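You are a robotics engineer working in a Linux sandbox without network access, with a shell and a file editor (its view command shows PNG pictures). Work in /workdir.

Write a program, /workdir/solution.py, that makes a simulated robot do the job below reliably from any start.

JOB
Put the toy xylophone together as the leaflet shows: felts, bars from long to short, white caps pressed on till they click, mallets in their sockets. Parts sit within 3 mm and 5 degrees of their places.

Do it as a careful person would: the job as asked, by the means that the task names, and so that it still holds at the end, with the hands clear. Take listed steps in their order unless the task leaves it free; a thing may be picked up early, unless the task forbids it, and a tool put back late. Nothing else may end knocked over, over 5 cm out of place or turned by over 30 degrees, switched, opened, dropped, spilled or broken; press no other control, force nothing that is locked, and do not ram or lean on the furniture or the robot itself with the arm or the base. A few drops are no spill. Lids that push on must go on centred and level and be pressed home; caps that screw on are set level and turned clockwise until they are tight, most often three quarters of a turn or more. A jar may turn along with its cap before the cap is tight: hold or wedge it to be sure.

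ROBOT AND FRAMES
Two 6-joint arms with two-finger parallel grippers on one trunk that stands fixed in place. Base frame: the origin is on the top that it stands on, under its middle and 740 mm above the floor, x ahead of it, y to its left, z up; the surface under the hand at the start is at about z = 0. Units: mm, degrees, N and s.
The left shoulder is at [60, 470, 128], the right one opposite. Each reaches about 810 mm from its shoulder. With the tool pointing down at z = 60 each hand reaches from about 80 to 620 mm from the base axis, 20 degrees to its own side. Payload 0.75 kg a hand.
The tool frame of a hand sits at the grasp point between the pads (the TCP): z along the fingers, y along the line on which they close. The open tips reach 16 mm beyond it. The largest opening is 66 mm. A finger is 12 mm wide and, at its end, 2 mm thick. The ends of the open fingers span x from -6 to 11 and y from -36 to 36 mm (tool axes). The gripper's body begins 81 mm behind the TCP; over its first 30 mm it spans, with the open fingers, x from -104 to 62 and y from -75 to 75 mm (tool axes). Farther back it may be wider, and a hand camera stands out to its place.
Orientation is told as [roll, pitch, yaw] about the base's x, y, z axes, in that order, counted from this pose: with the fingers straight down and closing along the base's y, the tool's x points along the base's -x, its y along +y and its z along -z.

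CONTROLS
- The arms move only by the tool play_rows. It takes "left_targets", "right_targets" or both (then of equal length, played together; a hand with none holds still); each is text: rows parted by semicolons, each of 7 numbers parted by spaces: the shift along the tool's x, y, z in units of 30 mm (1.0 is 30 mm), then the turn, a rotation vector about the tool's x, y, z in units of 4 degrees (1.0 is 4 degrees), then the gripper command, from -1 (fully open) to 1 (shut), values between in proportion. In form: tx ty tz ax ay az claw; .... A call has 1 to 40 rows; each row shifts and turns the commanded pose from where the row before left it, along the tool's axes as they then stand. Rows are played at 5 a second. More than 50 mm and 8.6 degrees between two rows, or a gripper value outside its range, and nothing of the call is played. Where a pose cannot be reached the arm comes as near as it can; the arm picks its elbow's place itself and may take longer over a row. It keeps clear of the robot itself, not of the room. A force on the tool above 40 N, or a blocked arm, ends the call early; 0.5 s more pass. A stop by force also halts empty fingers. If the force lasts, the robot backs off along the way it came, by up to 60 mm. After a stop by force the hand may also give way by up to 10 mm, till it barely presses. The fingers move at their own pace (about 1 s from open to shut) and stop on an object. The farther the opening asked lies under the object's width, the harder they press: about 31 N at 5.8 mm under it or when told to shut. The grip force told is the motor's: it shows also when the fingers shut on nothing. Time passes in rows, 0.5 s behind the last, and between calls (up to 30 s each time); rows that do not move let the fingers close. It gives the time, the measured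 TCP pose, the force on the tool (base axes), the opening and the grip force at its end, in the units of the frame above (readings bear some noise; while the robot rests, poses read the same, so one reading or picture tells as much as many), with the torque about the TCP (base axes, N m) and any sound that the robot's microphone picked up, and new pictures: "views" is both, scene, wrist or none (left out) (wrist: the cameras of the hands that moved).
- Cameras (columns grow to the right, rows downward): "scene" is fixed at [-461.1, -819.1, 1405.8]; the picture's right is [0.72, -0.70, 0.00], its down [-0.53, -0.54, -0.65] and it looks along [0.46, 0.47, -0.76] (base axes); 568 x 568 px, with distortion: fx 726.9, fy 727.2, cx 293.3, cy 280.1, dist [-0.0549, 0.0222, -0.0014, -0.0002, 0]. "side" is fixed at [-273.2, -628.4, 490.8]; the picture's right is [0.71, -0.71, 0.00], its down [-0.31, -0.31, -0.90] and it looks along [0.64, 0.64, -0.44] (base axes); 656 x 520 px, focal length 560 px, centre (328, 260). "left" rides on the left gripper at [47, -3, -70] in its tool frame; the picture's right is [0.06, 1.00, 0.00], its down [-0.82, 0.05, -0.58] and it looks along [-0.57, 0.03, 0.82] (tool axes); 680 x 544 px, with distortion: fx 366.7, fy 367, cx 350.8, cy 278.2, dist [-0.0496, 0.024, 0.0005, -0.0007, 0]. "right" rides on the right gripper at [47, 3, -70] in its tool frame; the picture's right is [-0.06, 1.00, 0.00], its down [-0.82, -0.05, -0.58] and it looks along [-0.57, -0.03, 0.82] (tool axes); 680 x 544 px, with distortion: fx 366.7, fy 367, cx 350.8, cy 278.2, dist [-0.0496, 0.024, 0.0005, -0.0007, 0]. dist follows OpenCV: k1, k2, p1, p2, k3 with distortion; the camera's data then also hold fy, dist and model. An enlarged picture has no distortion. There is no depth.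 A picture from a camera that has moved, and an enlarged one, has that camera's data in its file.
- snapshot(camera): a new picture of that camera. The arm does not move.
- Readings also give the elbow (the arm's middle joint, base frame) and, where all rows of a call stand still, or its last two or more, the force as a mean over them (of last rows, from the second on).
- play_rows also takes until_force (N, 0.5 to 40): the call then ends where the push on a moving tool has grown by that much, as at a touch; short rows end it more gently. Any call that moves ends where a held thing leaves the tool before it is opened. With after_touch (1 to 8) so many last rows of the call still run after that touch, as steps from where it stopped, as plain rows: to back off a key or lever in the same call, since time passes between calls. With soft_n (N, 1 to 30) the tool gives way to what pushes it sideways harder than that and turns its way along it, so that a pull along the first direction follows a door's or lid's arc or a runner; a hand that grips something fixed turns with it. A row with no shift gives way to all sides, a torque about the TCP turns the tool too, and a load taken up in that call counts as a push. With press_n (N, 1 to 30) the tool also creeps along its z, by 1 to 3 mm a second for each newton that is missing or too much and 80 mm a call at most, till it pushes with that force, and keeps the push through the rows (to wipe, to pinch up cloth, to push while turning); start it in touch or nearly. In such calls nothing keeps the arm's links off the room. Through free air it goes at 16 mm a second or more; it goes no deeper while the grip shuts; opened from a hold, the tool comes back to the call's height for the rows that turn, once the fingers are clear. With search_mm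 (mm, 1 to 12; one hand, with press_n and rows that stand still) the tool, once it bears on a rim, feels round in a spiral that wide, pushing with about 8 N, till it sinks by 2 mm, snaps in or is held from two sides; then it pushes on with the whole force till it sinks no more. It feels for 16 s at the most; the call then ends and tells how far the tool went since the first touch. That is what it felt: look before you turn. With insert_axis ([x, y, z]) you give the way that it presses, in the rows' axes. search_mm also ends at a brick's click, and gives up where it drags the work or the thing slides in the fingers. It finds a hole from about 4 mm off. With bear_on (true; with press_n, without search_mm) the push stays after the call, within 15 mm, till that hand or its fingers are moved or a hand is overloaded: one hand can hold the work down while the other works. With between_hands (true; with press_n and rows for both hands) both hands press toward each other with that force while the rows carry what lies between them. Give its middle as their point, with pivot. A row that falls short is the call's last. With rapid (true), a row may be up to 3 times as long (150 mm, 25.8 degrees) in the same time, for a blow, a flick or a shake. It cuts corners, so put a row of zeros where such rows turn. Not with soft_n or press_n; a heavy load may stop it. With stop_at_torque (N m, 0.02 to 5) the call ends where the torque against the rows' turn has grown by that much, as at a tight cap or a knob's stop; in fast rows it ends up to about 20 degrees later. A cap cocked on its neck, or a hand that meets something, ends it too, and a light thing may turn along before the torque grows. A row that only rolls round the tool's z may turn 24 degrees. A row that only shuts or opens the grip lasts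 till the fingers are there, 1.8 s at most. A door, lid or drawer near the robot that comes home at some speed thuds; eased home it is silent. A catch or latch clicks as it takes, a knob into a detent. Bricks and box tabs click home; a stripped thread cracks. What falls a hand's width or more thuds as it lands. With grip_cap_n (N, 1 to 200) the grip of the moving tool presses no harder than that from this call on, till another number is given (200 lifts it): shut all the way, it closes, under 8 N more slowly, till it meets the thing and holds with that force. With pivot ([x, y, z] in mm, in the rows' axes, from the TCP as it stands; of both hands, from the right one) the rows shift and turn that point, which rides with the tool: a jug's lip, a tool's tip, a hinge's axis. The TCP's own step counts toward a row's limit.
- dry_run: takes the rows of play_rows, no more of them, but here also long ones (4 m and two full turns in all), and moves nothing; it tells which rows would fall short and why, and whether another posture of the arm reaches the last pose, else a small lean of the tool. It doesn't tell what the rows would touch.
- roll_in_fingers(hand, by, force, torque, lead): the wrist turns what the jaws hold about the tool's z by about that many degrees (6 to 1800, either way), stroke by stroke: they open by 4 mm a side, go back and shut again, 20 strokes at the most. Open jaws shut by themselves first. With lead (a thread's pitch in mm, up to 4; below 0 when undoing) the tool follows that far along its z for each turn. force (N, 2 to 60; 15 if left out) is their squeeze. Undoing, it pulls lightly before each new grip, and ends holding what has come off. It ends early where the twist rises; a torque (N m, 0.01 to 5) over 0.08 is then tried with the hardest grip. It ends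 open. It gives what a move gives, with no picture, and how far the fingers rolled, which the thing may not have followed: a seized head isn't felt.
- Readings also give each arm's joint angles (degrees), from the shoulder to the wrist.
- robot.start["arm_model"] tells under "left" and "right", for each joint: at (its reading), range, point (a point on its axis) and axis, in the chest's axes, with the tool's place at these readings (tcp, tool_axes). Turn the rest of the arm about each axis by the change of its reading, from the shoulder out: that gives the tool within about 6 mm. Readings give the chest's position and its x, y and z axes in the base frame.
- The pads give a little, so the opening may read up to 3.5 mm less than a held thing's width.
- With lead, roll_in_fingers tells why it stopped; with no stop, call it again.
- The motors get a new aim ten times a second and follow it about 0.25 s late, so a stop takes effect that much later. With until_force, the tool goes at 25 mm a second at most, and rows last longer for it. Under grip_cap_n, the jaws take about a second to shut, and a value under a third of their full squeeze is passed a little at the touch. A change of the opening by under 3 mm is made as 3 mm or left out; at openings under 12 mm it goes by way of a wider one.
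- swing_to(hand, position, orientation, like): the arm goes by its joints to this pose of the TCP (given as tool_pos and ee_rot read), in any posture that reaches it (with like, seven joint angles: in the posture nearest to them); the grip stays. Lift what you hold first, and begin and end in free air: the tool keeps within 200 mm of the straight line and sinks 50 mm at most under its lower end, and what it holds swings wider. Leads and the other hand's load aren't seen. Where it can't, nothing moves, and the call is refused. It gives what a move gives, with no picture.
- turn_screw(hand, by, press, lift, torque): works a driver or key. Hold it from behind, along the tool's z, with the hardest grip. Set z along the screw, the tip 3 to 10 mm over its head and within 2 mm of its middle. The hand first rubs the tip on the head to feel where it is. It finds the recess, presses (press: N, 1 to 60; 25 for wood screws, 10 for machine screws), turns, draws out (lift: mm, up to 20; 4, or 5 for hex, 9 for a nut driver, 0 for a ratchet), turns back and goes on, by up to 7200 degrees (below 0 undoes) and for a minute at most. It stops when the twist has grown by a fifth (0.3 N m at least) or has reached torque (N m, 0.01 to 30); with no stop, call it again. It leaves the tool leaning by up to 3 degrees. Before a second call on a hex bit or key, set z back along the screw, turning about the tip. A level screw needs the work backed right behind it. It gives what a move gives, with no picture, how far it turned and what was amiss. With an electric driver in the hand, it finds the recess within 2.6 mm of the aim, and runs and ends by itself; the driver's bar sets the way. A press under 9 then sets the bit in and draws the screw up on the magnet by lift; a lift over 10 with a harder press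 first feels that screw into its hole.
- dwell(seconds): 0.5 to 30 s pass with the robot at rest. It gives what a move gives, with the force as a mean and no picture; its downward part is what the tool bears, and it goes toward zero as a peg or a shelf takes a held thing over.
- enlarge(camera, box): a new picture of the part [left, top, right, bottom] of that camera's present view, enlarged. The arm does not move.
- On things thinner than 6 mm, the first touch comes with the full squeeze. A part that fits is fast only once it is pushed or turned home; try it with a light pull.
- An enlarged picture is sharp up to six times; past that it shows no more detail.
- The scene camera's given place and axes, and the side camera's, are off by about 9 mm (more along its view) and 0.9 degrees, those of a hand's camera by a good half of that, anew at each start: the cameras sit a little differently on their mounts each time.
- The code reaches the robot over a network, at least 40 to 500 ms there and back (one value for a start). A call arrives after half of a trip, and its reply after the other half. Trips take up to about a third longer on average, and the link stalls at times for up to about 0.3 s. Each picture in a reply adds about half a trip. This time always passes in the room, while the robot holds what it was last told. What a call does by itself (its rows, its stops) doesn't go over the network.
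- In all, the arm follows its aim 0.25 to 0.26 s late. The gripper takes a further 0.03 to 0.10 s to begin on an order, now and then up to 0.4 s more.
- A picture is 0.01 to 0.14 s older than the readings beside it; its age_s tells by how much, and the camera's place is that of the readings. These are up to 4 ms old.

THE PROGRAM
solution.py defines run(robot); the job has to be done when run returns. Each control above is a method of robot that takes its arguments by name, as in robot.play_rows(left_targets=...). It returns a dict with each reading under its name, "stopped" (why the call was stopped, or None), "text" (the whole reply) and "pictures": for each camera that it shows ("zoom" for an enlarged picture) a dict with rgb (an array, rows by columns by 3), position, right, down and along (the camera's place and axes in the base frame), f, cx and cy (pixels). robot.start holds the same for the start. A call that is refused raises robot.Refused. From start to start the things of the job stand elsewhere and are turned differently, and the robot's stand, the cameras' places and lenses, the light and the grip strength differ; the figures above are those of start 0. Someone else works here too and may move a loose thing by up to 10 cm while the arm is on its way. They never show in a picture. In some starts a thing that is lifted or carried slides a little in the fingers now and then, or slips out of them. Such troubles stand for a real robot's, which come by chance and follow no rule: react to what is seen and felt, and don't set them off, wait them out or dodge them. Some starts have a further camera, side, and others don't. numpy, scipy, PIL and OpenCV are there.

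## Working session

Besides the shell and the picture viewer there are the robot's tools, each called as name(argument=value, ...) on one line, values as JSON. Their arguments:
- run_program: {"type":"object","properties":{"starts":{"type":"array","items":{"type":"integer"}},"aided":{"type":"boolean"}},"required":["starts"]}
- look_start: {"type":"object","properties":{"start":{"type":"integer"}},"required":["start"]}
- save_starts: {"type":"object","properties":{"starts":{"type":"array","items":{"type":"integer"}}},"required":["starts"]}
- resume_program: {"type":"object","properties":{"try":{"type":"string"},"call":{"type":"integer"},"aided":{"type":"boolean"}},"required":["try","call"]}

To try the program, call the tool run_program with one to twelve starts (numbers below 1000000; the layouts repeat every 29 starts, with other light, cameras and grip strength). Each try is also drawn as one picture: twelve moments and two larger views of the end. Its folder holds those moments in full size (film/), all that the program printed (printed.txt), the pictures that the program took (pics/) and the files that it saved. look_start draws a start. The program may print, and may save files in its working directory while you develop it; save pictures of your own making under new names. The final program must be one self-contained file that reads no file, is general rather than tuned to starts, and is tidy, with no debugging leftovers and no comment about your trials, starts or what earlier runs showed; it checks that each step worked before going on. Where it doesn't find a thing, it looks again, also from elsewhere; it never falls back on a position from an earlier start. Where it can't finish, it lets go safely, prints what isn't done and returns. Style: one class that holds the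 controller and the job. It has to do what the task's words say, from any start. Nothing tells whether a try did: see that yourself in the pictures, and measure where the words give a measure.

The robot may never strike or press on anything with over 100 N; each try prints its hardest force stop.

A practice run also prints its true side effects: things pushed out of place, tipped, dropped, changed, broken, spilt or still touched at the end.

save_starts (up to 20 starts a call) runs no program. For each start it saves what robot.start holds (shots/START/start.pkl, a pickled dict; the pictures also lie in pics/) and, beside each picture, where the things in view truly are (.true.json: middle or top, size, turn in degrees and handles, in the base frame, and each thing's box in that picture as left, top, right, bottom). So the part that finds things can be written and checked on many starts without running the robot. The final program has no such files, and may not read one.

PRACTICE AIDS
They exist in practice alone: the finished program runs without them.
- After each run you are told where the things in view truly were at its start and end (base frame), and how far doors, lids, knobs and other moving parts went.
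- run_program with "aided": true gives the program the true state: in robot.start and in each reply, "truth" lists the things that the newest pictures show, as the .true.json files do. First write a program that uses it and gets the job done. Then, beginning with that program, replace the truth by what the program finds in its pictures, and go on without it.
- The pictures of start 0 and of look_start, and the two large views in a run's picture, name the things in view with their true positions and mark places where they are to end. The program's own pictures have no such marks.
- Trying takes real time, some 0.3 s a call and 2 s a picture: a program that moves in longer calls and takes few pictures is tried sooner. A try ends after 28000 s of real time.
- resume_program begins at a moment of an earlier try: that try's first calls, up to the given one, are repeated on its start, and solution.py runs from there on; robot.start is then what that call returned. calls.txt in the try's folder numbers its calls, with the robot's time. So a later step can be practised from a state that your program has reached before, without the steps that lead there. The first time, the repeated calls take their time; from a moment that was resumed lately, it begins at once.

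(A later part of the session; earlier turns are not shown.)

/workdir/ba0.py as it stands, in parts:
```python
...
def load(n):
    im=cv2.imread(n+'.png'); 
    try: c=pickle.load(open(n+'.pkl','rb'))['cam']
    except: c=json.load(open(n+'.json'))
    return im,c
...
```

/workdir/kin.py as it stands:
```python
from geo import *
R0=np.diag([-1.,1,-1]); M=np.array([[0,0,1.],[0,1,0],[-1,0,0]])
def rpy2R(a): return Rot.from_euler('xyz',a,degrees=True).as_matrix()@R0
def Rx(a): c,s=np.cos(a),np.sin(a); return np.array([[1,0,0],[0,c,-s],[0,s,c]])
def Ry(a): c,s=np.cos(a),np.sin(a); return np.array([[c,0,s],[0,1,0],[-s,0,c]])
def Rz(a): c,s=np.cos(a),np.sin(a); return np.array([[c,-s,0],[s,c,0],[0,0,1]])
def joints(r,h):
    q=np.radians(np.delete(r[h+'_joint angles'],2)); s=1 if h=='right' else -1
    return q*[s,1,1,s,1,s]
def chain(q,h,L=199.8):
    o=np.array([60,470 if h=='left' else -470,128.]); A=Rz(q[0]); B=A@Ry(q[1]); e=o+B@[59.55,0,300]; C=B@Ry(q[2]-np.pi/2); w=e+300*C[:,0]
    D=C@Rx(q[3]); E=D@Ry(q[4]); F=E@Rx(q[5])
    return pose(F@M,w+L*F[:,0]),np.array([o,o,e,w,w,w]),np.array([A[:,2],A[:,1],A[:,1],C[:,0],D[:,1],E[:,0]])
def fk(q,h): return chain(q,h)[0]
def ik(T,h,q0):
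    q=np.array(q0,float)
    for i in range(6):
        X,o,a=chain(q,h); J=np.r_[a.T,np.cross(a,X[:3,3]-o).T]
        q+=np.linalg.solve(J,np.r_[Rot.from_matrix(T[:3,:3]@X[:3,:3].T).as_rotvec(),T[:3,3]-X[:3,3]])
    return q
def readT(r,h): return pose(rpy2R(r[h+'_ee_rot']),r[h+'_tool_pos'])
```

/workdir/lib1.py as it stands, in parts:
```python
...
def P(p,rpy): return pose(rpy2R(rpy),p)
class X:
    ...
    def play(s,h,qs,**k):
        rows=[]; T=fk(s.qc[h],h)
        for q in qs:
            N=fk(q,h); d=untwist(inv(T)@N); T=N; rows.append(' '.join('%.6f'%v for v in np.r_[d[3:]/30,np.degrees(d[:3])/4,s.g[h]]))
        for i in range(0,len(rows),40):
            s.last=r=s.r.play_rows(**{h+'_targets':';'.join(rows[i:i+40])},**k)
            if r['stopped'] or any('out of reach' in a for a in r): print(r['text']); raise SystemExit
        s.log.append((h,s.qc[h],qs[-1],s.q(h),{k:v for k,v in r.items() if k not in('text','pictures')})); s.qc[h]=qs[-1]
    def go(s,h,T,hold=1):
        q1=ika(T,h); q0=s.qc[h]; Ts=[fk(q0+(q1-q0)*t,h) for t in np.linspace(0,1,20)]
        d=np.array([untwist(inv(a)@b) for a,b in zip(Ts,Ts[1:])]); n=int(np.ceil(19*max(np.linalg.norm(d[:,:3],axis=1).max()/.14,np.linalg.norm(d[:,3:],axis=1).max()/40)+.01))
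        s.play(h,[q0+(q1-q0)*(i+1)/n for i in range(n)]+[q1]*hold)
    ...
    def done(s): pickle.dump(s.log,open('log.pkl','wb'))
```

View /workdir/v/m.png

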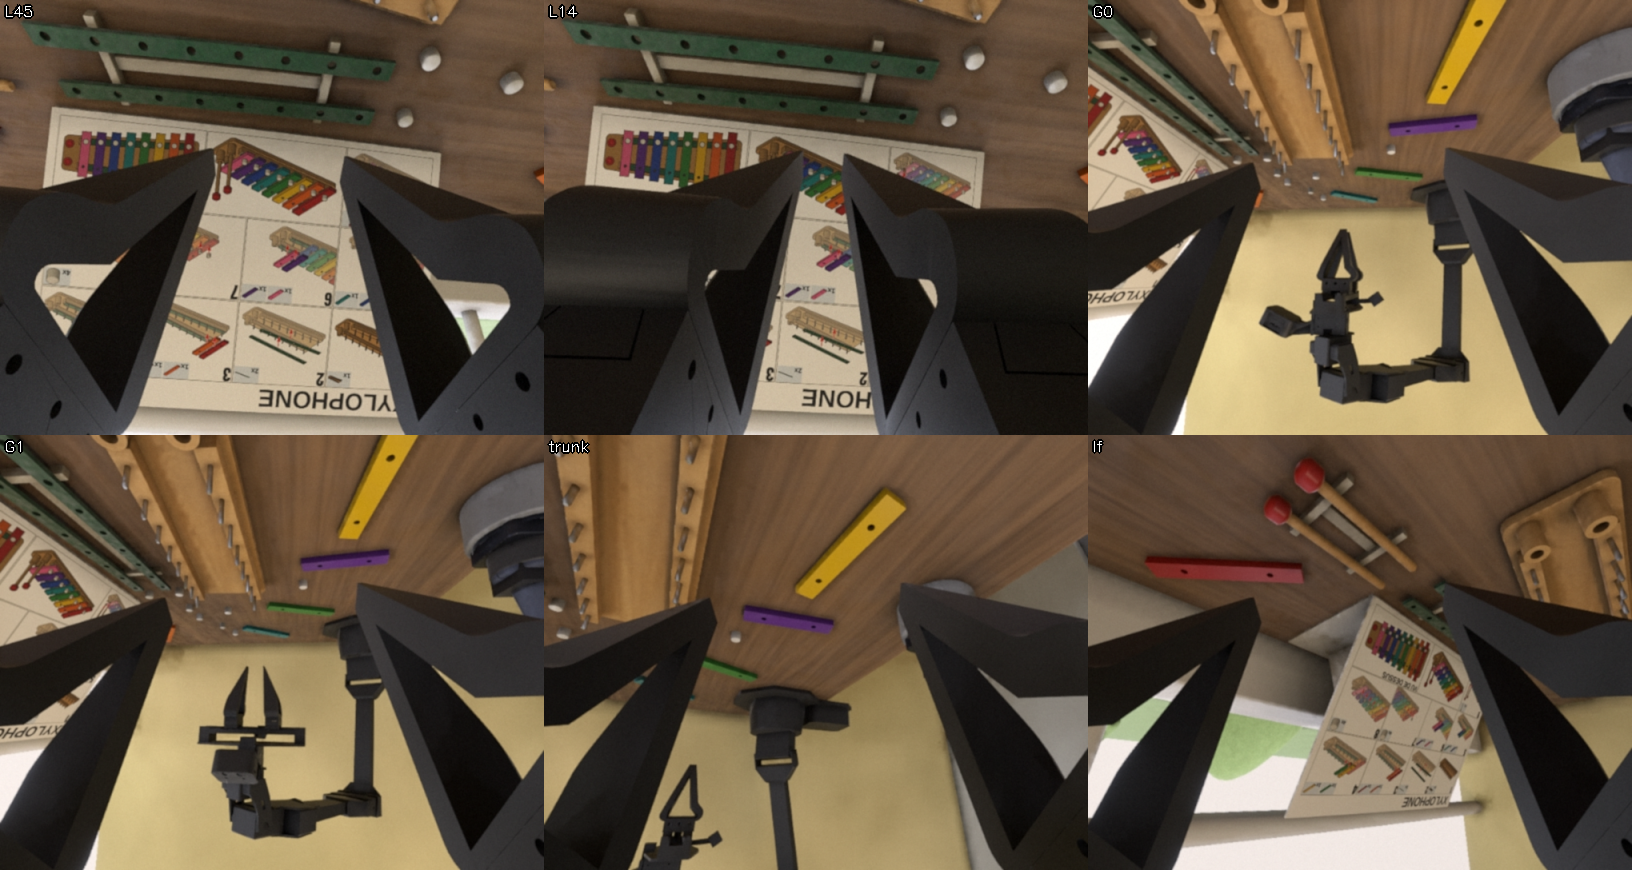

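```bash
cd /workdir && cat fm.py && cat e5.py && cat runs/008_start1/printed.txt | head -120
```

```text
from geo import *
G0=dict(v0=48,dv=2.13,zA=55,zB=48.5,su=160,sv=24,sz=44,sR=11,sr=5.7,u0=-174,u1=174,w0=68.5,w1=45,pz=12,rz=29,rw=9,re0=16.5,re1=16,pr=2.5,tr=1.25,th=3,pu=-146,pitch=38,rwi=9)
def frame_edges(g,eye):
    E=[];S=[]
    def add(k,pt): E.append((pt[0],pt[1],np.full(len(pt[0]),k)))
    def sil(c,r0,z0,r1,z1,n,k):
        d=eye[:2]-c; L=np.linalg.norm(d); a=np.arctan2(d[1],d[0]); sl=(r1-r0)/(z1-z0)
        b=np.arccos(np.clip((r0+sl*(eye[2]-z0))/L,-1,1))
        for s in(-1,1):
            e=np.array([np.cos(a+s*b),np.sin(a+s*b)]); add(k,line(np.r_[c+r0*e,z0],np.r_[c+r1*e,z1],n))
    P=np.array([[g['u0'],-g['w0']],[g['u1'],-g['w1']],[g['u1'],g['w1']],[g['u0'],g['w0']]])
    S.append(planes(P,0,g['pz']))
    for i in range(4):
        a,b=P[i],P[(i+1)%4]; e=unit(b-a)*15; n=80 if i%2==0 else 22
        add(0,line(np.r_[a+e,g['pz']],np.r_[b-e,g['pz']],n)); add(1,line(np.r_[a+e,0],np.r_[b-e,0],n))
    for s in(-1,1):
        pins=np.c_[g['pu']+g['pitch']*np.arange(8),s*(g['v0']-g['dv']*np.arange(8))]
        e=unit(pins[-1]-pins[0]); n=np.array([-e[1],e[0]]); a=pins[0]-e*g['re0']; b=pins[-1]+e*g['re1']
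        w1,w2=(g['rw'],g['rwi']) if s<0 else (g['rwi'],g['rw'])
        P=np.array([a-n*w1,b-n*w1,b+n*w2,a+n*w2]); S.append(planes(P,g['pz'],g['rz']))
        for i in range(4):
            a,b=P[i],P[(i+1)%4]; m=80 if i%2==0 else 6
            add(2,line(np.r_[a,g['rz']],np.r_[b,g['rz']],m)); add(3,line(np.r_[a,g['pz']],np.r_[b,g['pz']],m))
        zt=g['zA'] if s<0 else g['zB']
        for c in pins:
            add(4,ring(c,g['tr'],zt,10)); sil(c,g['pr'],zt-15,g['pr'],zt-g['th'],5,5)
            S.append(planes(ring(c,g['pr'],0,8)[0][:,:2],g['rz'],zt-g['th']))
        c=np.array([g['su'],s*g['sv']]); add(6,ring(c,g['sR'],g['sz'],24)); add(7,ring(c,g['sr'],g['sz'],20)); sil(c,g['sR'],g['pz']+4,g['sR'],g['sz'],8,8)
        S.append(planes(ring(c,g['sR'],0,16)[0][:,:2],g['pz'],g['sz']))
    return [np.concatenate(x) for x in zip(*E)],S
def prep(rgb):
    return cv2.GaussianBlur(cv2.cvtColor(rgb.astype(np.float32)/255,cv2.COLOR_RGB2Lab),(0,0),.7)
def finger_mask(rgb):
    m=((cv2.GaussianBlur(rgb,(0,0),1.5).max(2)<80)).astype(np.uint8)
    m=cv2.morphologyEx(m,cv2.MORPH_OPEN,np.ones((9,9)))
    n,l,st,_=cv2.connectedComponentsWithStats(m)
    return cv2.dilate(np.isin(l,[i for i in range(1,n) if st[i,4]>8000]).astype(np.uint8),np.ones((11,11)))>0
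def candidates(lab,uv,n,R,k=3):
    s=np.arange(-R-1,R+1.01,.5); t=np.c_[-n[:,1],n[:,0]]
    def prof(o):
        xy=(uv[:,None]+o*t[:,None]+s[None,:,None]*n[:,None]).astype(np.float32)
        return cv2.remap(lab,xy[...,0],xy[...,1],cv2.INTER_LINEAR,borderMode=cv2.BORDER_REPLICATE)
    a,b,c=prof(-1),prof(0),prof(1); m=(a+b+c)/3
    g=np.linalg.norm(m[:,2:]-m[:,:-2],axis=2); gt=np.linalg.norm(a-c,axis=2)[:,1:-1]/2
    pk=(g[:,1:-1]>=g[:,:-2])&(g[:,1:-1]>g[:,2:])&(g[:,1:-1]>1.5*gt[:,1:-1])
    off=.25*(g[:,:-2]-g[:,2:])/np.minimum(g[:,:-2]-2*g[:,1:-1]+g[:,2:],-1e-6)
    st=np.where(pk,g[:,1:-1],0); idx=np.argsort(-st,1)[:,:k]
    st=np.take_along_axis(st,idx,1); pos=s[2:-2][idx]+np.take_along_axis(np.clip(off,-.5,.5),idx,1)
    return pos,st**2/(st**2+3**2)*(st>.8)
def sample(cam,lab,mask,T,g,R):
    eye=inv(T)[:3,3]; (P,D,K),S=frame_edges(g,eye)
    Q=put(T,P); uv=project(cam,Q); H,W=lab.shape[:2]
    ok=(Q[:,2]>20)&(uv[:,0]>3)&(uv[:,0]<W-4)&(uv[:,1]>3)&(uv[:,1]<H-4)
    i=np.flatnonzero(ok); i=i[~mask[uv[i,1].astype(int),uv[i,0].astype(int)]]; i=i[~hidden(eye,P[i],S)]
    if len(i)<20: return Item(i=i)
    t=unit(project(cam,put(T,P[i]+.1*D[i]))-uv[i]); n=np.c_[-t[:,1],t[:,0]]
    pos,w=candidates(lab,uv[i],n,R,3 if R<10 else 5)
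    return Item(i=i,P=P[i],K=K[i],uv=uv[i],n=n,pos=pos,w=w)
def jac(cam,Q,n):
    a=cam['f']/Q[:,2:]*np.c_[n,-(n*Q[:,:2]).sum(1)/Q[:,2]]
    return np.c_[np.cross(Q,a),a]
KW=np.array([1,.5,.7,.3,1,1,1,1,1])
def track(cam,lab,mask,T0,g,sched,prior=(.06,8)):
    T=T0.copy(); L=np.diag([prior[0]**-2]*3+[prior[1]**-2]*3)
    for R,sigs in sched:
        s=sample(cam,lab,mask,T,g,R)
        if len(s.i)<20: return T,s,0,None
        for sg in sigs:
          for it in range(2):
            Q=put(T,s.P); r=s.pos-((project(cam,Q)-s.uv)*s.n).sum(1)[:,None]
            w=s.w*np.exp(-.5*(r/sg)**2); w=w/(w.sum(1,keepdims=True)+.15)*KW[s.K][:,None]
            W=w.sum(1); J=jac(cam,Q,s.n); H=J.T@(J*W[:,None])/sg**2/8
            T=twist(np.linalg.solve(H+L,J.T@(w*r).sum(1)/sg**2/8-L@untwist(T@inv(T0))))@T
    s.r=(w*r).sum(1)/np.maximum(W,1e-9); s.W=W
    return T,s,W.sum()/KW[s.K].sum(),H
def draw(rgb,cam,T,s,sc=1):
    im=cv2.resize(rgb[:,:,::-1],None,fx=sc,fy=sc,interpolation=cv2.INTER_CUBIC)
    for (x,y),w in zip((project(cam,put(T,s.P))+.5)*sc-.5,s.W/KW[s.K]): cv2.circle(im,(int(round(x)),int(round(y))),1,(255,0,0) if w>.4 else (0,0,255),-1)
    return im
def run(robot):
    np.set_printoptions(suppress=True,linewidth=200,formatter={'float':lambda x:'%5.2f'%x})
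    x=X(robot)
    x.go('right',P([250,-350,250],[0,0,0]))
    h='left'
    print(robot.dry_run(left_targets='0 0 0 0 0 0 -1')['text'])
    print(robot.dry_run(left_targets='0 -15 0 0 0 0 -1')['text'])
    p=np.array([330,-50,120.]); rpy=[0,-20,0]
    x.go(h,P(p+[-20,30,40],rpy)); x.go(h,P(p+[0,8,0],rpy)); q0=x.qc[h]
    def sh(t): print(t,np.degrees(x.qc[h]-q0)[[1,2,4]],np.degrees(x.q(h)-q0)[[1,2,4]],np.degrees(x.qc[h]-x.q(h)),x.last['left_force'],x.last['left_wrist_torque'])
    for i in range(22): x.play(h,[x.qc[h]+np.radians([0,.1,-.2,0,.1,0])]); sh('out')
    for i in range(3): x.play(h,[x.qc[h]]*5); sh('wait')
    for i in range(14): x.play(h,[x.qc[h]-np.radians([0,.1,-.2,0,.1,0])]); sh('in')
    for i in range(12): x.play(h,[x.qc[h]+np.radians([0,0,0,0,.08,0])]); sh('w+')
    for i in range(12): x.play(h,[x.qc[h]-np.radians([0,.15,0,0,0,0])]); sh('s-')
    x.go(h,P([330,100,200],[0,0,0]))
    x.go(h,P([400,80,200],[0,-25,0]))
    for w in(66,45,28,14,0): x.grip(h,w); x.snap(h,f'L{w}'); print(w,x.last['left_grip_width'])
    x.grip(h,24)
    x.go(h,P([300,150,180],[0,0,0]))
    x.go('right',P([250,-200,200],[0,-45,90]))
    x.snap('right','G0')
    x.go(h,P([300,150,180],[0,0,-90])); x.snap('right','G1')
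    x.go(h,P([300,150,180],[0,0,45])); x.snap('right','G2')
    x.go(h,P([250,300,200],[0,0,0]))
    h='right'
    x.go(h,P([400,-80,200],[0,-25,0]))
    for w in(66,45,28,14,0): x.grip(h,w); x.snap(h,f'R{w}')
    x.grip(h,66)
    x.go(h,P([250,-150,200],[0,-30,120])); x.snap(h,'trunk')
    x.go(h,P([400,-330,200],[0,-30,50])); x.snap(h,'lf')
    x.done()
every row is in reach
left hand would fall short: row 1 (row 1: joint 5 at its end (1 is at the shoulder); short by 280.0 mm and 0.0 degrees; no clear posture reaches the last pose from here)
out [ 0.10 -0.20  0.10] [ 0.59  0.72  0.45] [ 0.32 -0.49 -0.92  0.08 -0.35  0.51] [-7.0, 17.8, -3.0] [0.1, 0.09, 0.05]
out [ 0.20 -0.40  0.20] [ 0.85  0.11  0.53] [ 0.33 -0.65 -0.51  0.07 -0.33  0.32] [-6.4, 17.9, -3.2] [-0.19, -0.04, 0.0]
out [ 0.30 -0.60  0.30] [ 0.82  0.16  0.50] [ 0.30 -0.52 -0.76  0.08 -0.20  0.29] [-4.3, 12.0, -0.6] [0.18, 0.03, 0.04]
out [ 0.40 -0.80  0.40] [ 0.86  0.07  0.56] [ 0.24 -0.46 -0.87  0.07 -0.16  0.32] [-5.5, 14.4, -1.8] [0.16, 0.04, 0.05]
out [ 0.50 -1.00  0.50] [ 0.86  0.07  0.56] [ 0.24 -0.36 -1.07  0.07 -0.06  0.32] [-5.6, 14.0, -1.1] [0.16, 0.04, 0.05]
out [ 0.60 -1.20  0.60] [ 0.92 -0.14  0.53] [ 0.12 -0.32 -1.06  0.03  0.07  0.17] [-7.4, 18.6, -3.2] [0.01, -0.02, 0.0]
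out [ 0.70 -1.40  0.70] [ 0.92 -0.14  0.53] [ 0.12 -0.22 -1.26  0.03  0.17  0.17] [-7.9, 18.7, -2.9] [-0.03, -0.04, 0.01]
out [ 0.80 -1.60  0.80] [ 0.92 -0.14  0.53] [ 0.12 -0.12 -1.46  0.03  0.27  0.17] [-6.3, 18.6, -2.8] [0.0, -0.05, 0.02]
out [ 0.90 -1.80  0.90] [ 1.26 -0.64  0.49] [ 0.08 -0.36 -1.16  0.11  0.41  0.07] [-7.5, 19.8, -3.0] [-0.24, -0.13, -0.08]
out [ 1.00 -2.00  1.00] [ 1.29 -0.72  0.54] [ 0.09 -0.29 -1.28  0.11  0.46  0.06] [-7.0, 18.5, -4.4] [-0.22, -0.14, -0.09]
out [ 1.10 -2.20  1.10] [ 1.64 -1.43  0.97] [ 0.09 -0.54 -0.77  0.09  0.13 -0.05] [-7.6, 19.4, -4.2] [-0.21, -0.13, -0.08]
out [ 1.20 -2.40  1.20] [ 1.78 -1.71  1.10] [ 0.09 -0.58 -0.69  0.09  0.10 -0.09] [-5.4, 15.7, -3.4] [-0.23, -0.14, -0.03]
out [ 1.30 -2.60  1.30] [ 1.78 -1.65  1.05] [ 0.09 -0.48 -0.95  0.09  0.25 -0.08] [-7.6, 18.9, -2.5] [-0.14, -0.12, -0.06]
out [ 1.40 -2.80  1.40] [ 1.78 -1.63  1.03] [ 0.09 -0.38 -1.17  0.09  0.37 -0.07] [-7.7, 18.4, -3.0] [-0.15, -0.11, -0.08]
out [ 1.50 -3.00  1.50] [ 1.78 -1.63  1.03] [ 0.09 -0.28 -1.37  0.09  0.47 -0.07] [-4.5, 12.9, -0.6] [0.06, 0.0, 0.02]
out [ 1.60 -3.20  1.60] [ 1.78 -1.63  1.03] [ 0.09 -0.18 -1.57  0.09  0.57 -0.07] [-5.1, 13.2, -1.5] [0.09, -0.02, 0.01]
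out [ 1.70 -3.40  1.70] [ 1.89 -1.72  1.01] [ 0.09 -0.19 -1.68  0.09  0.69  0.22] [-7.2, 18.0, -3.8] [-0.14, -0.01, -0.06]
out [ 1.80 -3.60  1.80] [ 2.11 -2.20  1.17] [ 0.12 -0.31 -1.40  0.03  0.63  0.26] [-7.2, 18.9, -3.2] [-0.28, -0.07, -0.1]
out [ 1.90 -3.80  1.90] [ 2.11 -2.22  1.19] [ 0.12 -0.21 -1.58  0.03  0.71  0.26] [-8.3, 19.8, -3.4] [-0.28, -0.06, -0.12]
out [ 2.00 -4.00  2.00] [ 2.11 -2.22  1.19] [ 0.12 -0.11 -1.78  0.03  0.81  0.26] [-8.0, 20.1, -3.4] [-0.28, -0.06, -0.14]
out [ 2.10 -4.20  2.10] [ 2.18 -2.28  1.18] [ 0.12 -0.08 -1.92  0.03  0.92  0.26] [-7.7, 19.4, -3.3] [-0.24, -0.09, -0.1]
out [ 2.20 -4.40  2.20] [ 2.15 -2.36  1.18] [ 0.10  0.05 -2.04  0.07  1.02  0.21] [-8.1, 19.4, -3.8] [-0.25, -0.07, -0.07]
wait [ 2.20 -4.40  2.20] [ 2.15 -2.36  1.18] [ 0.10  0.05 -2.04  0.07  1.02  0.21] [-8.1, 19.5, -4.0] [-0.26, -0.08, -0.07]
wait [ 2.20 -4.40  2.20] [ 2.15 -2.36  1.18] [ 0.10  0.05 -2.04  0.07  1.02  0.21] [-7.8, 19.8, -3.8] [-0.24, -0.05, -0.11]
wait [ 2.20 -4.40  2.20] [ 2.15 -2.36  1.18] [ 0.10  0.05 -2.04  0.07  1.02  0.21] [-7.7, 20.2, -3.9] [-0.23, -0.09, -0.09]
in [ 2.10 -4.20  2.10] [ 2.15 -2.36  1.18] [ 0.10 -0.05 -1.84  0.07  0.92  0.21] [-7.0, 20.3, -3.2] [-0.25, -0.11, -0.08]
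in [ 2.00 -4.00  2.00] [ 2.19 -2.43  1.25] [ 0.11 -0.19 -1.57  0.06  0.75  0.30] [-7.3, 19.9, -4.1] [-0.27, -0.08, -0.09]
in [ 1.90 -3.80  1.90] [ 2.15 -2.36  1.18] [ 0.10 -0.25 -1.44  0.07  0.72  0.21] [-4.3, 9.7, -0.6] [-0.08, 0.01, -0.04]
in [ 1.80 -3.60  1.80] [ 2.15 -2.36  1.18] [ 0.10 -0.35 -1.24  0.07  0.62  0.21] [-3.8, 9.4, -0.9] [-0.07, 0.02, -0.02]
in [ 1.70 -3.40  1.70] [ 2.15 -2.36  1.18] [ 0.10 -0.45 -1.04  0.07  0.52  0.21] [-3.8, 9.0, -1.3] [-0.06, -0.02, -0.03]
in [ 1.60 -3.20  1.60] [ 2.15 -2.36  1.18] [ 0.10 -0.55 -0.84  0.07  0.42  0.21] [0.4, -1.1, 1.5] [-0.01, 0.04, -0.03]
in [ 1.50 -3.00  1.50] [ 2.15 -2.36  1.18] [ 0.10 -0.65 -0.64  0.07  0.32  0.21] [1.3, -5.5, 3.5] [0.2, 0.13, 0.06]
in [ 1.40 -2.80  1.40] [ 2.15 -2.36  1.18] [ 0.10 -0.75 -0.44  0.07  0.22  0.21] [0.0, -1.2, 0.3] [0.03, 0.05, 0.0]
in [ 1.30 -2.60  1.30] [ 2.19 -1.99  0.99] [ 0.12 -0.89 -0.61  0.09  0.31  0.25] [3.9, -10.9, 3.7] [0.25, 0.19, 0.07]
in [ 1.20 -2.40  1.20] [ 2.19 -1.97  0.97] [ 0.12 -0.99 -0.43  0.09  0.23  0.26] [4.4, -10.3, 3.0] [0.27, 0.13, 0.09]
in [ 1.10 -2.20  1.10] [ 2.19 -1.97  0.97] [ 0.12 -1.09 -0.23  0.09  0.13  0.26] [1.7, -3.6, 2.3] [-0.01, 0.05, 0.02]
in [ 1.00 -2.00  1.00] [ 2.19 -1.97  0.97] [ 0.12 -1.19 -0.03  0.09  0.03  0.26] [0.8, -3.9, 1.6] [0.01, 0.02, 0.0]
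in [ 0.90 -1.80  0.90] [ 2.24 -1.40  0.88] [ 0.08 -1.34 -0.40  0.10  0.02  0.33] [4.0, -12.3, 2.2] [0.18, 0.09, 0.03]
in [ 0.80 -1.60  0.80] [ 2.24 -1.40  0.88] [ 0.08 -1.44 -0.20  0.10 -0.08  0.33] [2.0, -4.6, -0.3] [-0.19, -0.11, -0.06]
w+ [ 0.80 -1.60  0.88] [ 2.20 -1.32  0.90] [ 0.07 -1.40 -0.28  0.07 -0.02  0.23] [-2.7, 6.9, -3.6] [-0.26, -0.14, -0.1]
w+ [ 0.80 -1.60  0.96] [ 2.17 -1.26  0.87] [ 0.06 -1.37 -0.34  0.07  0.09  0.24] [-3.4, 8.6, -4.0] [-0.14, -0.12, -0.03]
w+ [ 0.80 -1.60  1.04] [ 2.28 -1.46  1.06] [ 0.08 -1.48 -0.14  0.04 -0.02  0.22] [-0.6, -0.7, -1.3] [-0.3, -0.09, -0.06]
w+ [ 0.80 -1.60  1.12] [ 2.25 -1.48  1.18] [ 0.05 -1.45 -0.12  0.11 -0.06  0.08] [-1.3, 2.0, -2.7] [-0.27, -0.1, -0.09]
w+ [ 0.80 -1.60  1.20] [ 2.22 -1.42  1.15] [ 0.04 -1.42 -0.18  0.11  0.05  0.09] [5.7, -15.1, 2.5] [0.21, 0.06, 0.08]
w+ [ 0.80 -1.60  1.28] [ 2.22 -1.40  1.13] [ 0.04 -1.42 -0.20  0.11  0.15  0.09] [4.9, -13.9, 2.7] [0.2, 0.06, 0.05]
w+ [ 0.80 -1.60  1.36] [ 2.21 -1.12  1.08] [ 0.05 -1.41 -0.48  0.13  0.28  0.08] [3.1, -7.2, -0.2] [-0.1, -0.08, -0.03]
w+ [ 0.80 -1.60  1.44] [ 2.21 -1.12  1.08] [ 0.05 -1.41 -0.48  0.13  0.36  0.08] [3.3, -8.2, 0.4] [-0.12, -0.08, -0.05]
w+ [ 0.80 -1.60  1.52] [ 2.21 -1.12  1.08] [ 0.05 -1.41 -0.48  0.13  0.44  0.08] [3.7, -7.1, -0.2] [-0.14, -0.07, -0.06]
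w+ [ 0.80 -1.60  1.60] [ 2.06 -0.60  0.88] [ 0.08 -1.26 -1.00  0.06  0.72  0.14] [6.5, -16.6, 1.8] [0.16, 0.05, 0.1]
w+ [ 0.80 -1.60  1.68] [ 2.13 -0.70  1.02] [ 0.10 -1.33 -0.90  0.02  0.66  0.15] [7.5, -18.1, 3.0] [0.16, 0.05, 0.04]
w+ [ 0.80 -1.60  1.76] [ 2.18 -0.83  1.59] [ 0.06 -1.38 -0.77  0.05  0.17 -0.01] [-3.8, 8.6, -4.0] [-0.2, -0.13, -0.06]
s- [ 0.65 -1.60  1.76] [ 2.19 -0.88  1.72] [ 0.04 -1.54 -0.72  0.11  0.04 -0.15] [-1.8, 4.2, -4.4] [-0.25, -0.14, -0.05]
s- [ 0.50 -1.60  1.76] [ 2.23 -0.96  1.80] [ 0.06 -1.73 -0.64  0.21 -0.04 -0.15] [1.9, -6.6, -2.0] [0.27, 0.04, 0.07]
s- [ 0.35 -1.60  1.76] [ 2.23 -0.96  1.80] [ 0.06 -1.88 -0.64  0.21 -0.04 -0.15] [0.5, -0.5, -4.5] [-0.06, -0.11, -0.01]
s- [ 0.20 -1.60  1.76] [ 2.23 -1.04  1.87] [ 0.06 -2.03 -0.56  0.21 -0.11 -0.18] [-2.0, 3.3, -5.7] [-0.2, -0.19, -0.08]
s- [ 0.05 -1.60  1.76] [ 2.23 -1.04  1.87] [ 0.06 -2.18 -0.56  0.21 -0.11 -0.18] [3.1, -9.0, -1.7] [0.0, 0.16, 0.0]
s- [-0.10 -1.60  1.76] [ 2.17 -0.99  1.89] [ 0.06 -2.27 -0.61  0.21 -0.13 -0.19] [0.0, -0.4, -6.1] [-0.31, 0.0, -0.1]
s- [-0.25 -1.60  1.76] [ 2.27 -1.20  2.05] [ 0.04 -2.52 -0.40  0.30 -0.29 -0.16] [1.4, -2.7, -6.0] [-0.03, -0.09, -0.02]
s- [-0.40 -1.60  1.76] [ 2.08 -1.04  1.86] [ 0.05 -2.48 -0.56  0.28 -0.10 -0.16] [1.0, -2.3, -5.5] [-0.2, -0.17, -0.08]
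s- [-0.55 -1.60  1.76] [ 1.47 -1.14  1.61] [ 0.05 -2.02 -0.46  0.22  0.15 -0.16] [9.9, -24.0, 2.1] [0.24, 0.19, 0.06]
s- [-0.70 -1.60  1.76] [ 1.52 -1.20  1.62] [ 0.05 -2.22 -0.40  0.23  0.14 -0.18] [7.3, -16.8, 0.2] [0.0, 0.14, -0.01]
s- [-0.85 -1.60  1.76] [ 1.52 -1.22  1.64] [ 0.05 -2.37 -0.38  0.23  0.12 -0.18] [4.4, -10.1, -2.4] [-0.26, 0.01, -0.05]
s- [-1.00 -1.60  1.76] [ 1.49 -1.26  1.96] [ 0.05 -2.49 -0.34  0.24 -0.20 -0.11] [3.7, -7.5, -2.6] [-0.28, -0.03, -0.09]
66 65.9
45 45.1
28 28.2
14 14.1
0 0.0
```

```bash
cd /workdir && cat > t1.py <<'E'
from kin import *
import pickle
exec(open('lib1.py').read())
np.set_printoptions(suppress=True,linewidth=220,formatter={'float':lambda x:'%5.2f'%x})
L=pickle.load(open('runs/008_start1/log.pkl','rb'))
q0=None
for i,(h,a,b,q,r) in enumerate(L[:68]):
    if h!='left': continue
    X_,o,ax=chain(q,h); J=np.r_[ax.T,np.cross(ax,X_[:3,3]-o).T/1000]
    tau=J.T@np.r_[r[h+'_wrist_torque'],r[h+'_force']]
    if q0 is None and i==2: q0=b
    if q0 is None: continue
    print(i,np.degrees(b-q0)[[1,2,4]],np.degrees(q-q0),tau,np.round(r['t'],2), r[h+'_joint angles'],np.array(r[h+'_tool_pos'])-fk(b,h)[:3,3])
E
python t1.py
```

```text
2 [ 0.00  0.00  0.00] [-0.33  0.49  0.83 -0.04  0.53 -0.53] [ 1.16  1.93  4.49 -0.25  3.95 -0.02] 7.8 [68.8, 44.2, 0.0, 46.4, -18.6, 84.1, 69.9] [-4.70  2.80 -9.80]
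3 [ 0.10 -0.20  0.10] [-0.32  0.59  0.72 -0.08  0.45 -0.51] [ 1.21  2.19  4.74 -0.27  3.99 -0.01] 8.7 [68.8, 44.4, 0.0, 46.1, -18.6, 84.1, 69.9] [-4.62  2.46 -10.29]
4 [ 0.20 -0.40  0.20] [-0.33  0.85  0.11 -0.07  0.53 -0.32] [ 1.49  1.97  4.43 -0.15  3.66 -0.06] 9.6 [68.8, 44.6, 0.0, 45.6, -18.6, 84.1, 69.7] [-4.23  1.11 -9.58]
5 [ 0.30 -0.60  0.30] [-0.30  0.82  0.16 -0.08  0.50 -0.29] [ 1.04  0.74  2.79  0.06  2.73  0.02] 10.3 [68.8, 44.6, 0.0, 45.6, -18.6, 84.1, 69.7] [-4.04  1.57 -9.66]
6 [ 0.40 -0.80  0.40] [-0.24  0.86  0.07 -0.07  0.56 -0.32] [ 1.08  1.46  3.66 -0.08  3.27  0.01] 11.1 [68.7, 44.6, 0.0, 45.6, -18.6, 84.1, 69.7] [-3.65  2.02 -9.65]
7 [ 0.50 -1.00  0.50] [-0.24  0.86  0.07 -0.07  0.56 -0.32] [ 0.92  1.05  3.37 -0.08  3.19  0.01] 11.9 [68.7, 44.6, 0.0, 45.6, -18.6, 84.1, 69.7] [-3.77  2.27 -9.74]
8 [ 0.60 -1.20  0.60] [-0.12  0.92 -0.14 -0.03  0.53 -0.17] [ 1.21  2.17  4.80 -0.20  4.04  0.00] 12.7 [68.6, 44.7, 0.0, 45.3, -18.6, 84.1, 69.5] [-2.38  2.42 -9.22]
9 [ 0.70 -1.40  0.70] [-0.12  0.92 -0.14 -0.03  0.53 -0.17] [ 0.99  1.96  4.71 -0.26  4.05 -0.02] 13.5 [68.6, 44.7, 0.0, 45.3, -18.6, 84.1, 69.5] [-2.49  2.67 -9.31]
10 [ 0.80 -1.60  0.80] [-0.12  0.92 -0.14 -0.03  0.53 -0.17] [ 1.79  1.92  4.58  0.04  3.95 -0.02] 14.3 [68.6, 44.7, 0.0, 45.3, -18.6, 84.1, 69.5] [-2.59  2.91 -9.39]
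11 [ 0.90 -1.80  0.90] [-0.08  1.26 -0.64 -0.11  0.49 -0.07] [ 1.40  1.82  4.66 -0.11  3.99 -0.01] 15.1 [68.6, 45.0, 0.0, 44.9, -18.6, 84.1, 69.4] [-2.00  1.66 -10.07]
12 [ 1.00 -2.00  1.00] [-0.09  1.29 -0.72 -0.11  0.54 -0.06] [ 1.30  2.62  4.86 -0.18  3.75  0.01] 15.9 [68.6, 45.0, 0.0, 44.9, -18.6, 84.1, 69.4] [-2.11  1.80 -10.06]
13 [ 1.10 -2.20  1.10] [-0.09  1.64 -1.43 -0.09  0.97  0.05] [ 1.25  2.53  4.97 -0.21  3.97  0.00] 16.7 [68.6, 45.3, 0.0, 44.2, -18.6, 84.4, 69.4] [-1.82  1.44 -9.84]
14 [ 1.20 -2.40  1.20] [-0.09  1.78 -1.71 -0.09  1.10  0.09] [ 1.43  1.97  3.89 -0.02  3.11 -0.05] 17.5 [68.6, 45.4, 0.0, 43.9, -18.6, 84.6, 69.3] [-1.82  1.28 -9.82]
15 [ 1.30 -2.60  1.30] [-0.09  1.78 -1.65 -0.09  1.05  0.08] [ 1.13  1.62  4.40 -0.12  3.91  0.01] 18.3 [68.6, 45.5, 0.0, 43.9, -18.6, 84.6, 69.3] [-1.93  1.52 -10.20]
16 [ 1.40 -2.80  1.40] [-0.09  1.78 -1.63 -0.09  1.03  0.07] [ 0.92  1.89  4.47 -0.22  3.82  0.02] 19.1 [68.6, 45.5, 0.0, 43.9, -18.6, 84.6, 69.3] [-2.03  1.76 -10.38]
17 [ 1.50 -3.00  1.50] [-0.09  1.78 -1.63 -0.09  1.03  0.07] [ 1.18  0.64  2.78  0.09  2.79  0.00] 19.9 [68.6, 45.5, 0.0, 43.9, -18.6, 84.6, 69.3] [-2.13  1.99 -10.46]
18 [ 1.60 -3.20  1.60] [-0.09  1.78 -1.63 -0.09  1.03  0.07] [ 0.95  1.18  3.18 -0.02  2.92  0.02] 20.7 [68.6, 45.5, 0.0, 43.9, -18.6, 84.6, 69.3] [-2.24  2.23 -10.54]
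19 [ 1.70 -3.40  1.70] [-0.09  1.89 -1.72 -0.09  1.01 -0.22] [ 1.09  2.40  4.68 -0.30  3.78  0.01] 21.5 [68.6, 45.6, 0.0, 43.8, -18.6, 84.6, 69.6] [-2.24  2.16 -11.22]
20 [ 1.80 -3.60  1.80] [-0.12  2.11 -2.20 -0.03  1.17 -0.26] [ 1.29  1.91  4.46 -0.19  3.78 -0.00] 22.3 [68.6, 45.8, 0.0, 43.4, -18.6, 84.7, 69.6] [-2.04  1.49 -10.80]
21 [ 1.90 -3.80  1.90] [-0.12  2.11 -2.22 -0.03  1.19 -0.26] [ 0.95  2.05  4.75 -0.34  4.02  0.02] 23.1 [68.6, 45.8, 0.0, 43.3, -18.6, 84.7, 69.6] [-2.14  1.72 -10.77]
22 [ 2.00 -4.00  2.00] [-0.12  2.11 -2.22 -0.03  1.19 -0.26] [ 1.17  2.05  4.78 -0.27  4.05  0.04] 23.9 [68.6, 45.8, 0.0, 43.3, -18.6, 84.7, 69.6] [-2.24  1.95 -10.85]
23 [ 2.10 -4.20  2.10] [-0.12  2.18 -2.28 -0.03  1.18 -0.26] [ 1.17  2.02  4.64 -0.21  3.94  0.01] 24.7 [68.6, 45.9, 0.0, 43.3, -18.6, 84.7, 69.6] [-2.24  1.98 -11.33]
24 [ 2.20 -4.40  2.20] [-0.10  2.15 -2.36 -0.07  1.18 -0.21] [ 1.00  2.29  4.81 -0.33  3.98 -0.02] 25.5 [68.6, 45.9, 0.0, 43.1, -18.6, 84.8, 69.6] [-2.24  2.00 -10.70]
25 [ 2.20 -4.40  2.20] [-0.10  2.15 -2.36 -0.07  1.18 -0.21] [ 1.02  2.40  4.88 -0.33  3.99 -0.02] 27.1 [68.6, 45.9, 0.0, 43.1, -18.6, 84.8, 69.6] [-2.24  2.00 -10.70]
26 [ 2.20 -4.40  2.20] [-0.10  2.15 -2.36 -0.07  1.18 -0.21] [ 1.22  2.32  4.88 -0.27  4.04  0.02] 28.7 [68.6, 45.9, 0.0, 43.1, -18.6, 84.8, 69.6] [-2.24  2.00 -10.70]
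27 [ 2.20 -4.40  2.20] [-0.10  2.15 -2.36 -0.07  1.18 -0.21] [ 1.40  2.37  4.97 -0.19  4.11  0.01] 30.3 [68.6, 45.9, 0.0, 43.1, -18.6, 84.8, 69.6] [-2.24  2.00 -10.70]
28 [ 2.10 -4.20  2.10] [-0.10  2.15 -2.36 -0.07  1.18 -0.21] [ 1.80  1.94  4.69 -0.00  4.05 -0.01] 31.1 [68.6, 45.9, 0.0, 43.1, -18.6, 84.8, 69.6] [-2.14  1.78 -10.63]
29 [ 2.00 -4.00  2.00] [-0.11  2.19 -2.43 -0.06  1.25 -0.30] [ 1.52  2.45  4.91 -0.18  4.00 -0.01] 31.9 [68.6, 45.9, 0.0, 43.1, -18.6, 84.8, 69.6] [-2.04  1.55 -10.55]
30 [ 1.90 -3.80  1.90] [-0.10  2.15 -2.36 -0.07  1.18 -0.21] [ 0.36  0.46  2.06 -0.15  2.04  0.01] 32.7 [68.6, 45.9, 0.0, 43.1, -18.6, 84.8, 69.6] [-1.94  1.32 -10.47]
31 [ 1.80 -3.60  1.80] [-0.10  2.15 -2.36 -0.07  1.18 -0.21] [ 0.56  0.63  2.09 -0.11  1.97 -0.00] 33.5 [68.6, 45.9, 0.0, 43.1, -18.6, 84.8, 69.6] [-1.84  1.09 -10.40]
32 [ 1.70 -3.40  1.70] [-0.10  2.15 -2.36 -0.07  1.18 -0.21] [ 0.44  0.85  2.14 -0.12  1.90  0.01] 34.3 [68.6, 45.9, 0.0, 43.1, -18.6, 84.8, 69.6] [-1.74  0.86 -10.32]
33 [ 1.60 -3.20  1.60] [-0.10  2.15 -2.36 -0.07  1.18 -0.21] [-0.12 -0.88 -0.69  0.05 -0.27  0.03] 35.1 [68.6, 45.9, 0.0, 43.1, -18.6, 84.8, 69.6] [-1.64  0.63 -10.24]
34 [ 1.50 -3.00  1.50] [-0.10  2.15 -2.36 -0.07  1.18 -0.21] [-0.76 -1.89 -1.92  0.02 -0.95  0.01] 35.9 [68.6, 45.9, 0.0, 43.1, -18.6, 84.8, 69.6] [-1.53  0.39 -10.16]
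35 [ 1.40 -2.80  1.40] [-0.10  2.15 -2.36 -0.07  1.18 -0.21] [-0.32 -0.15 -0.25 -0.10 -0.19  0.01] 36.7 [68.6, 45.9, 0.0, 43.1, -18.6, 84.8, 69.6] [-1.43  0.16 -10.08]
36 [ 1.30 -2.60  1.30] [-0.12  2.19 -1.99 -0.09  0.99 -0.25] [-0.86 -2.06 -3.03  0.08 -2.07  0.02] 37.5 [68.6, 45.9, 0.0, 43.5, -18.6, 84.6, 69.6] [-1.73  0.32 -12.40]
37 [ 1.20 -2.40  1.20] [-0.12  2.19 -1.97 -0.09  0.97 -0.26] [-0.42 -1.65 -2.74  0.23 -1.97  0.01] 38.3 [68.6, 45.9, 0.0, 43.5, -18.6, 84.6, 69.6] [-1.62  0.08 -12.42]
38 [ 1.10 -2.20  1.10] [-0.12  2.19 -1.97 -0.09  0.97 -0.26] [-0.08 -1.40 -1.47  0.14 -0.82 -0.02] 39.1 [68.6, 45.9, 0.0, 43.5, -18.6, 84.6, 69.6] [-1.52 -0.16 -12.34]
39 [ 1.00 -2.00  1.00] [-0.12  2.19 -1.97 -0.09  0.97 -0.26] [-0.64 -0.98 -1.22 -0.04 -0.80  0.00] 39.9 [68.6, 45.9, 0.0, 43.5, -18.6, 84.6, 69.6] [-1.41 -0.40 -12.26]
40 [ 0.90 -1.80  0.90] [-0.08  2.24 -1.40 -0.10  0.88 -0.33] [-1.23 -1.37 -2.94 -0.02 -2.41  0.03] 40.8 [68.6, 45.9, 0.0, 44.2, -18.6, 84.4, 69.7] [-1.60  0.96 -15.87]
41 [ 0.80 -1.60  0.80] [-0.08  2.24 -1.40 -0.10  0.88 -0.33] [-0.27 -0.16 -1.07  0.05 -1.22 -0.01] 41.6 [68.6, 45.9, 0.0, 44.2, -18.6, 84.4, 69.7] [-1.49  0.71 -15.79]
42 [ 0.80 -1.60  0.88] [-0.07  2.20 -1.32 -0.07  0.90 -0.23] [ 0.37  1.95  2.26 -0.19  1.23  0.00] 42.4 [68.6, 45.9, 0.0, 44.2, -18.6, 84.5, 69.6] [-1.30  0.85 -15.76]
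43 [ 0.80 -1.60  0.96] [-0.06  2.17 -1.26 -0.07  0.87 -0.24] [ 0.54  2.34  2.85 -0.20  1.74 -0.02] 43.2 [68.6, 45.9, 0.0, 44.2, -18.6, 84.5, 69.6] [-1.21  0.69 -15.72]
44 [ 0.80 -1.60  1.04] [-0.08  2.28 -1.46 -0.04  1.06 -0.22] [-0.56  0.43  0.02 -0.26 -0.38 -0.05] 44.0 [68.6, 45.9, 0.0, 44.2, -18.6, 84.5, 69.6] [-1.11  0.43 -15.69]
45 [ 0.80 -1.60  1.12] [-0.05  2.25 -1.48 -0.11  1.18 -0.08] [-0.22  1.32  1.01 -0.27  0.21 -0.01] 44.8 [68.6, 45.9, 0.0, 44.2, -18.6, 84.7, 69.5] [-1.12  0.57 -15.46]
46 [ 0.80 -1.60  1.20] [-0.04  2.22 -1.42 -0.11  1.15 -0.09] [-1.07 -1.59 -3.63  0.14 -3.02 -0.00] 45.6 [68.6, 45.9, 0.0, 44.2, -18.6, 84.7, 69.5] [-1.03  0.41 -15.43]
47 [ 0.80 -1.60  1.28] [-0.04  2.22 -1.40 -0.11  1.13 -0.09] [-1.18 -1.68 -3.43  0.09 -2.77  0.02] 46.4 [68.6, 45.9, 0.0, 44.2, -18.6, 84.7, 69.5] [-0.93  0.15 -15.49]
48 [ 0.80 -1.60  1.36] [-0.05  2.21 -1.12 -0.13  1.08 -0.08] [-0.38 -0.20 -1.55  0.08 -1.68 -0.01] 47.2 [68.6, 45.9, 0.0, 44.5, -18.6, 84.6, 69.5] [-1.24  0.49 -16.86]
49 [ 0.80 -1.60  1.44] [-0.05  2.21 -1.12 -0.13  1.08 -0.08] [-0.57 -0.59 -1.95  0.07 -1.91  0.01] 48.0 [68.6, 45.9, 0.0, 44.5, -18.6, 84.6, 69.5] [-1.14  0.23 -16.83]
50 [ 0.80 -1.60  1.52] [-0.05  2.21 -1.12 -0.13  1.08 -0.08] [-0.08 -0.24 -1.61  0.16 -1.74  0.01] 48.8 [68.6, 45.9, 0.0, 44.5, -18.6, 84.6, 69.5] [-1.05 -0.03 -16.80]
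51 [ 0.80 -1.60  1.60] [-0.08  2.06 -0.60 -0.06  0.88 -0.14] [-1.04 -1.32 -3.83  0.14 -3.39 -0.04] 49.6 [68.6, 45.9, 0.0, 44.7, -18.6, 84.6, 69.5] [-1.36  0.61 -18.07]
52 [ 0.80 -1.60  1.68] [-0.10  2.13 -0.70 -0.02  1.02 -0.15] [-0.99 -2.06 -4.55  0.29 -3.77  0.02] 50.4 [68.6, 45.9, 0.0, 44.7, -18.6, 84.6, 69.5] [-1.36  0.44 -18.14]
53 [ 0.80 -1.60  1.76] [-0.06  2.18 -0.83 -0.05  1.59  0.01] [ 0.31  2.30  2.83 -0.29  1.69 -0.01] 51.2 [68.6, 45.9, 0.0, 44.7, -18.6, 85.1, 69.4] [-1.57  1.78 -18.11]
54 [ 0.65 -1.60  1.76] [-0.04  2.19 -0.88 -0.11  1.72  0.15] [ 0.16  2.35  1.98 -0.27  0.69 -0.04] 52.0 [68.6, 45.9, 0.0, 44.6, -18.6, 85.2, 69.3] [-1.67  2.10 -19.52]
55 [ 0.50 -1.60  1.76] [-0.06  2.23 -0.96 -0.21  1.80  0.15] [-0.73  1.23 -0.42 -0.18 -1.06  0.02] 52.8 [68.6, 45.9, 0.0, 44.6, -18.4, 85.3, 69.2] [-2.18  1.91 -21.12]
56 [ 0.35 -1.60  1.76] [-0.06  2.23 -0.96 -0.21  1.80  0.15] [ 0.11  2.46  1.20 -0.15 -0.16 -0.01] 53.6 [68.6, 45.9, 0.0, 44.6, -18.4, 85.3, 69.2] [-2.18  1.92 -22.62]
57 [ 0.20 -1.60  1.76] [-0.06  2.23 -1.04 -0.21  1.87  0.18] [-0.21  3.10  2.27 -0.38  0.57  0.00] 54.4 [68.6, 45.9, 0.0, 44.6, -18.4, 85.4, 69.2] [-2.18  1.93 -23.73]
58 [ 0.05 -1.60  1.76] [-0.06  2.23 -1.04 -0.21  1.87  0.18] [-0.83  0.79 -1.23 -0.33 -1.82  0.01] 55.2 [68.6, 45.9, 0.0, 44.6, -18.4, 85.4, 69.2] [-2.19  1.93 -25.23]
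59 [-0.10 -1.60  1.76] [-0.06  2.17 -0.99 -0.21  1.89  0.19] [-0.21  3.19  1.56 -0.52 -0.30 -0.00] 56.0 [68.6, 45.9, 0.0, 44.5, -18.4, 85.5, 69.2] [-2.18  2.13 -26.33]
60 [-0.25 -1.60  1.76] [-0.04  2.27 -1.20 -0.30  2.05  0.16] [-0.03  3.29  1.25 -0.24 -0.58  0.01] 56.8 [68.6, 45.9, 0.0, 44.4, -18.4, 85.5, 69.2] [-2.28  2.03 -27.84]
61 [-0.40 -1.60  1.76] [-0.05  2.08 -1.04 -0.28  1.86  0.16] [-0.19  2.84  1.01 -0.24 -0.68  0.00] 57.6 [68.5, 45.9, 0.0, 44.3, -18.3, 85.5, 69.2] [-2.18  1.82 -28.24]
62 [-0.55 -1.60  1.76] [-0.05  1.47 -1.14 -0.22  1.61  0.16] [-1.32 -1.36 -5.22  0.11 -4.90  0.03] 58.4 [68.5, 45.3, 0.0, 44.2, -18.4, 85.3, 69.2] [-1.57  0.50 -23.04]
63 [-0.70 -1.60  1.76] [-0.05  1.52 -1.20 -0.23  1.62  0.18] [-0.79 -0.38 -3.42 -0.00 -3.60  0.01] 59.2 [68.5, 45.3, 0.0, 44.2, -18.4, 85.3, 69.2] [-1.47  0.39 -24.65]
64 [-0.85 -1.60  1.76] [-0.05  1.52 -1.22 -0.23  1.64  0.18] [-0.51  0.95 -1.52 -0.19 -2.39 -0.04] 60.0 [68.5, 45.3, 0.0, 44.2, -18.4, 85.3, 69.2] [-1.46  0.37 -26.05]
65 [-1.00 -1.60  1.76] [-0.05  1.49 -1.26 -0.24  1.96  0.11] [-0.21  1.08 -1.00 -0.11 -1.90 -0.01] 60.8 [68.5, 45.2, 0.0, 44.2, -18.4, 85.5, 69.2] [-1.85  1.24 -27.15]
66 [-23.78 22.62  8.40] [15.14 -22.32 23.14 -18.61  7.86 15.69] [-0.26 -0.01 -3.91 -0.04 -3.48 -0.01] 62.4 [53.3, 21.4, 0.0, 68.7, 0.0, 91.4, 53.6] [ 4.60  1.20 -14.40]
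67 [-21.99 23.44 -7.56] [11.84 -21.57 23.50  2.42 -7.34  9.97] [-0.06 -2.62 -2.03  0.29 -0.27  0.00] 64.0 [56.7, 22.2, 0.0, 69.0, -21.1, 76.2, 59.4] [-0.20  0.50 -4.60]
```

```bash
cd /workdir && cat > e6.py <<'E'
def run(robot):
    np.set_printoptions(suppress=True,linewidth=200,formatter={'float':lambda x:'%5.2f'%x})
    x=X(robot); h='right'
    f=open('out.txt','w')
    p=np.array([300,-100,130.]); rpy=[0,0,0]
    x.go(h,P(p,rpy)); q0=x.qc[h]
    def sh(t): print(t,np.degrees(x.qc[h]-q0),np.degrees(x.q(h)-q0),x.last[h+'_force'],x.last[h+'_wrist_torque'],np.array(x.last[h+'_tool_pos'])-p,file=f)
    sh('start')
    for i in range(8): x.play(h,[x.qc[h]+np.radians([.002*(-1)**i,0,0,0,0,0])]); sh('tiny')
    for j,st,n in((5,.1,20),(0,.04,25),(4,.08,20),(2,.1,25),(1,.1,25)):
        for sg in(1,-1):
            for i in range(n): x.play(h,[x.qc[h]+np.radians(sg*st*np.eye(6)[j])]); sh('j%d'%j)
    for i in range(6):
        x.go(h,P(p+[20,20,30],rpy)); x.go(h,P(p,rpy)); sh('rep')
    f.close(); x.done()
E
(cat geo.py; grep -v '^from geo' kin.py; cat lib1.py e6.py) > solution.py
```

```text
(no output)
```

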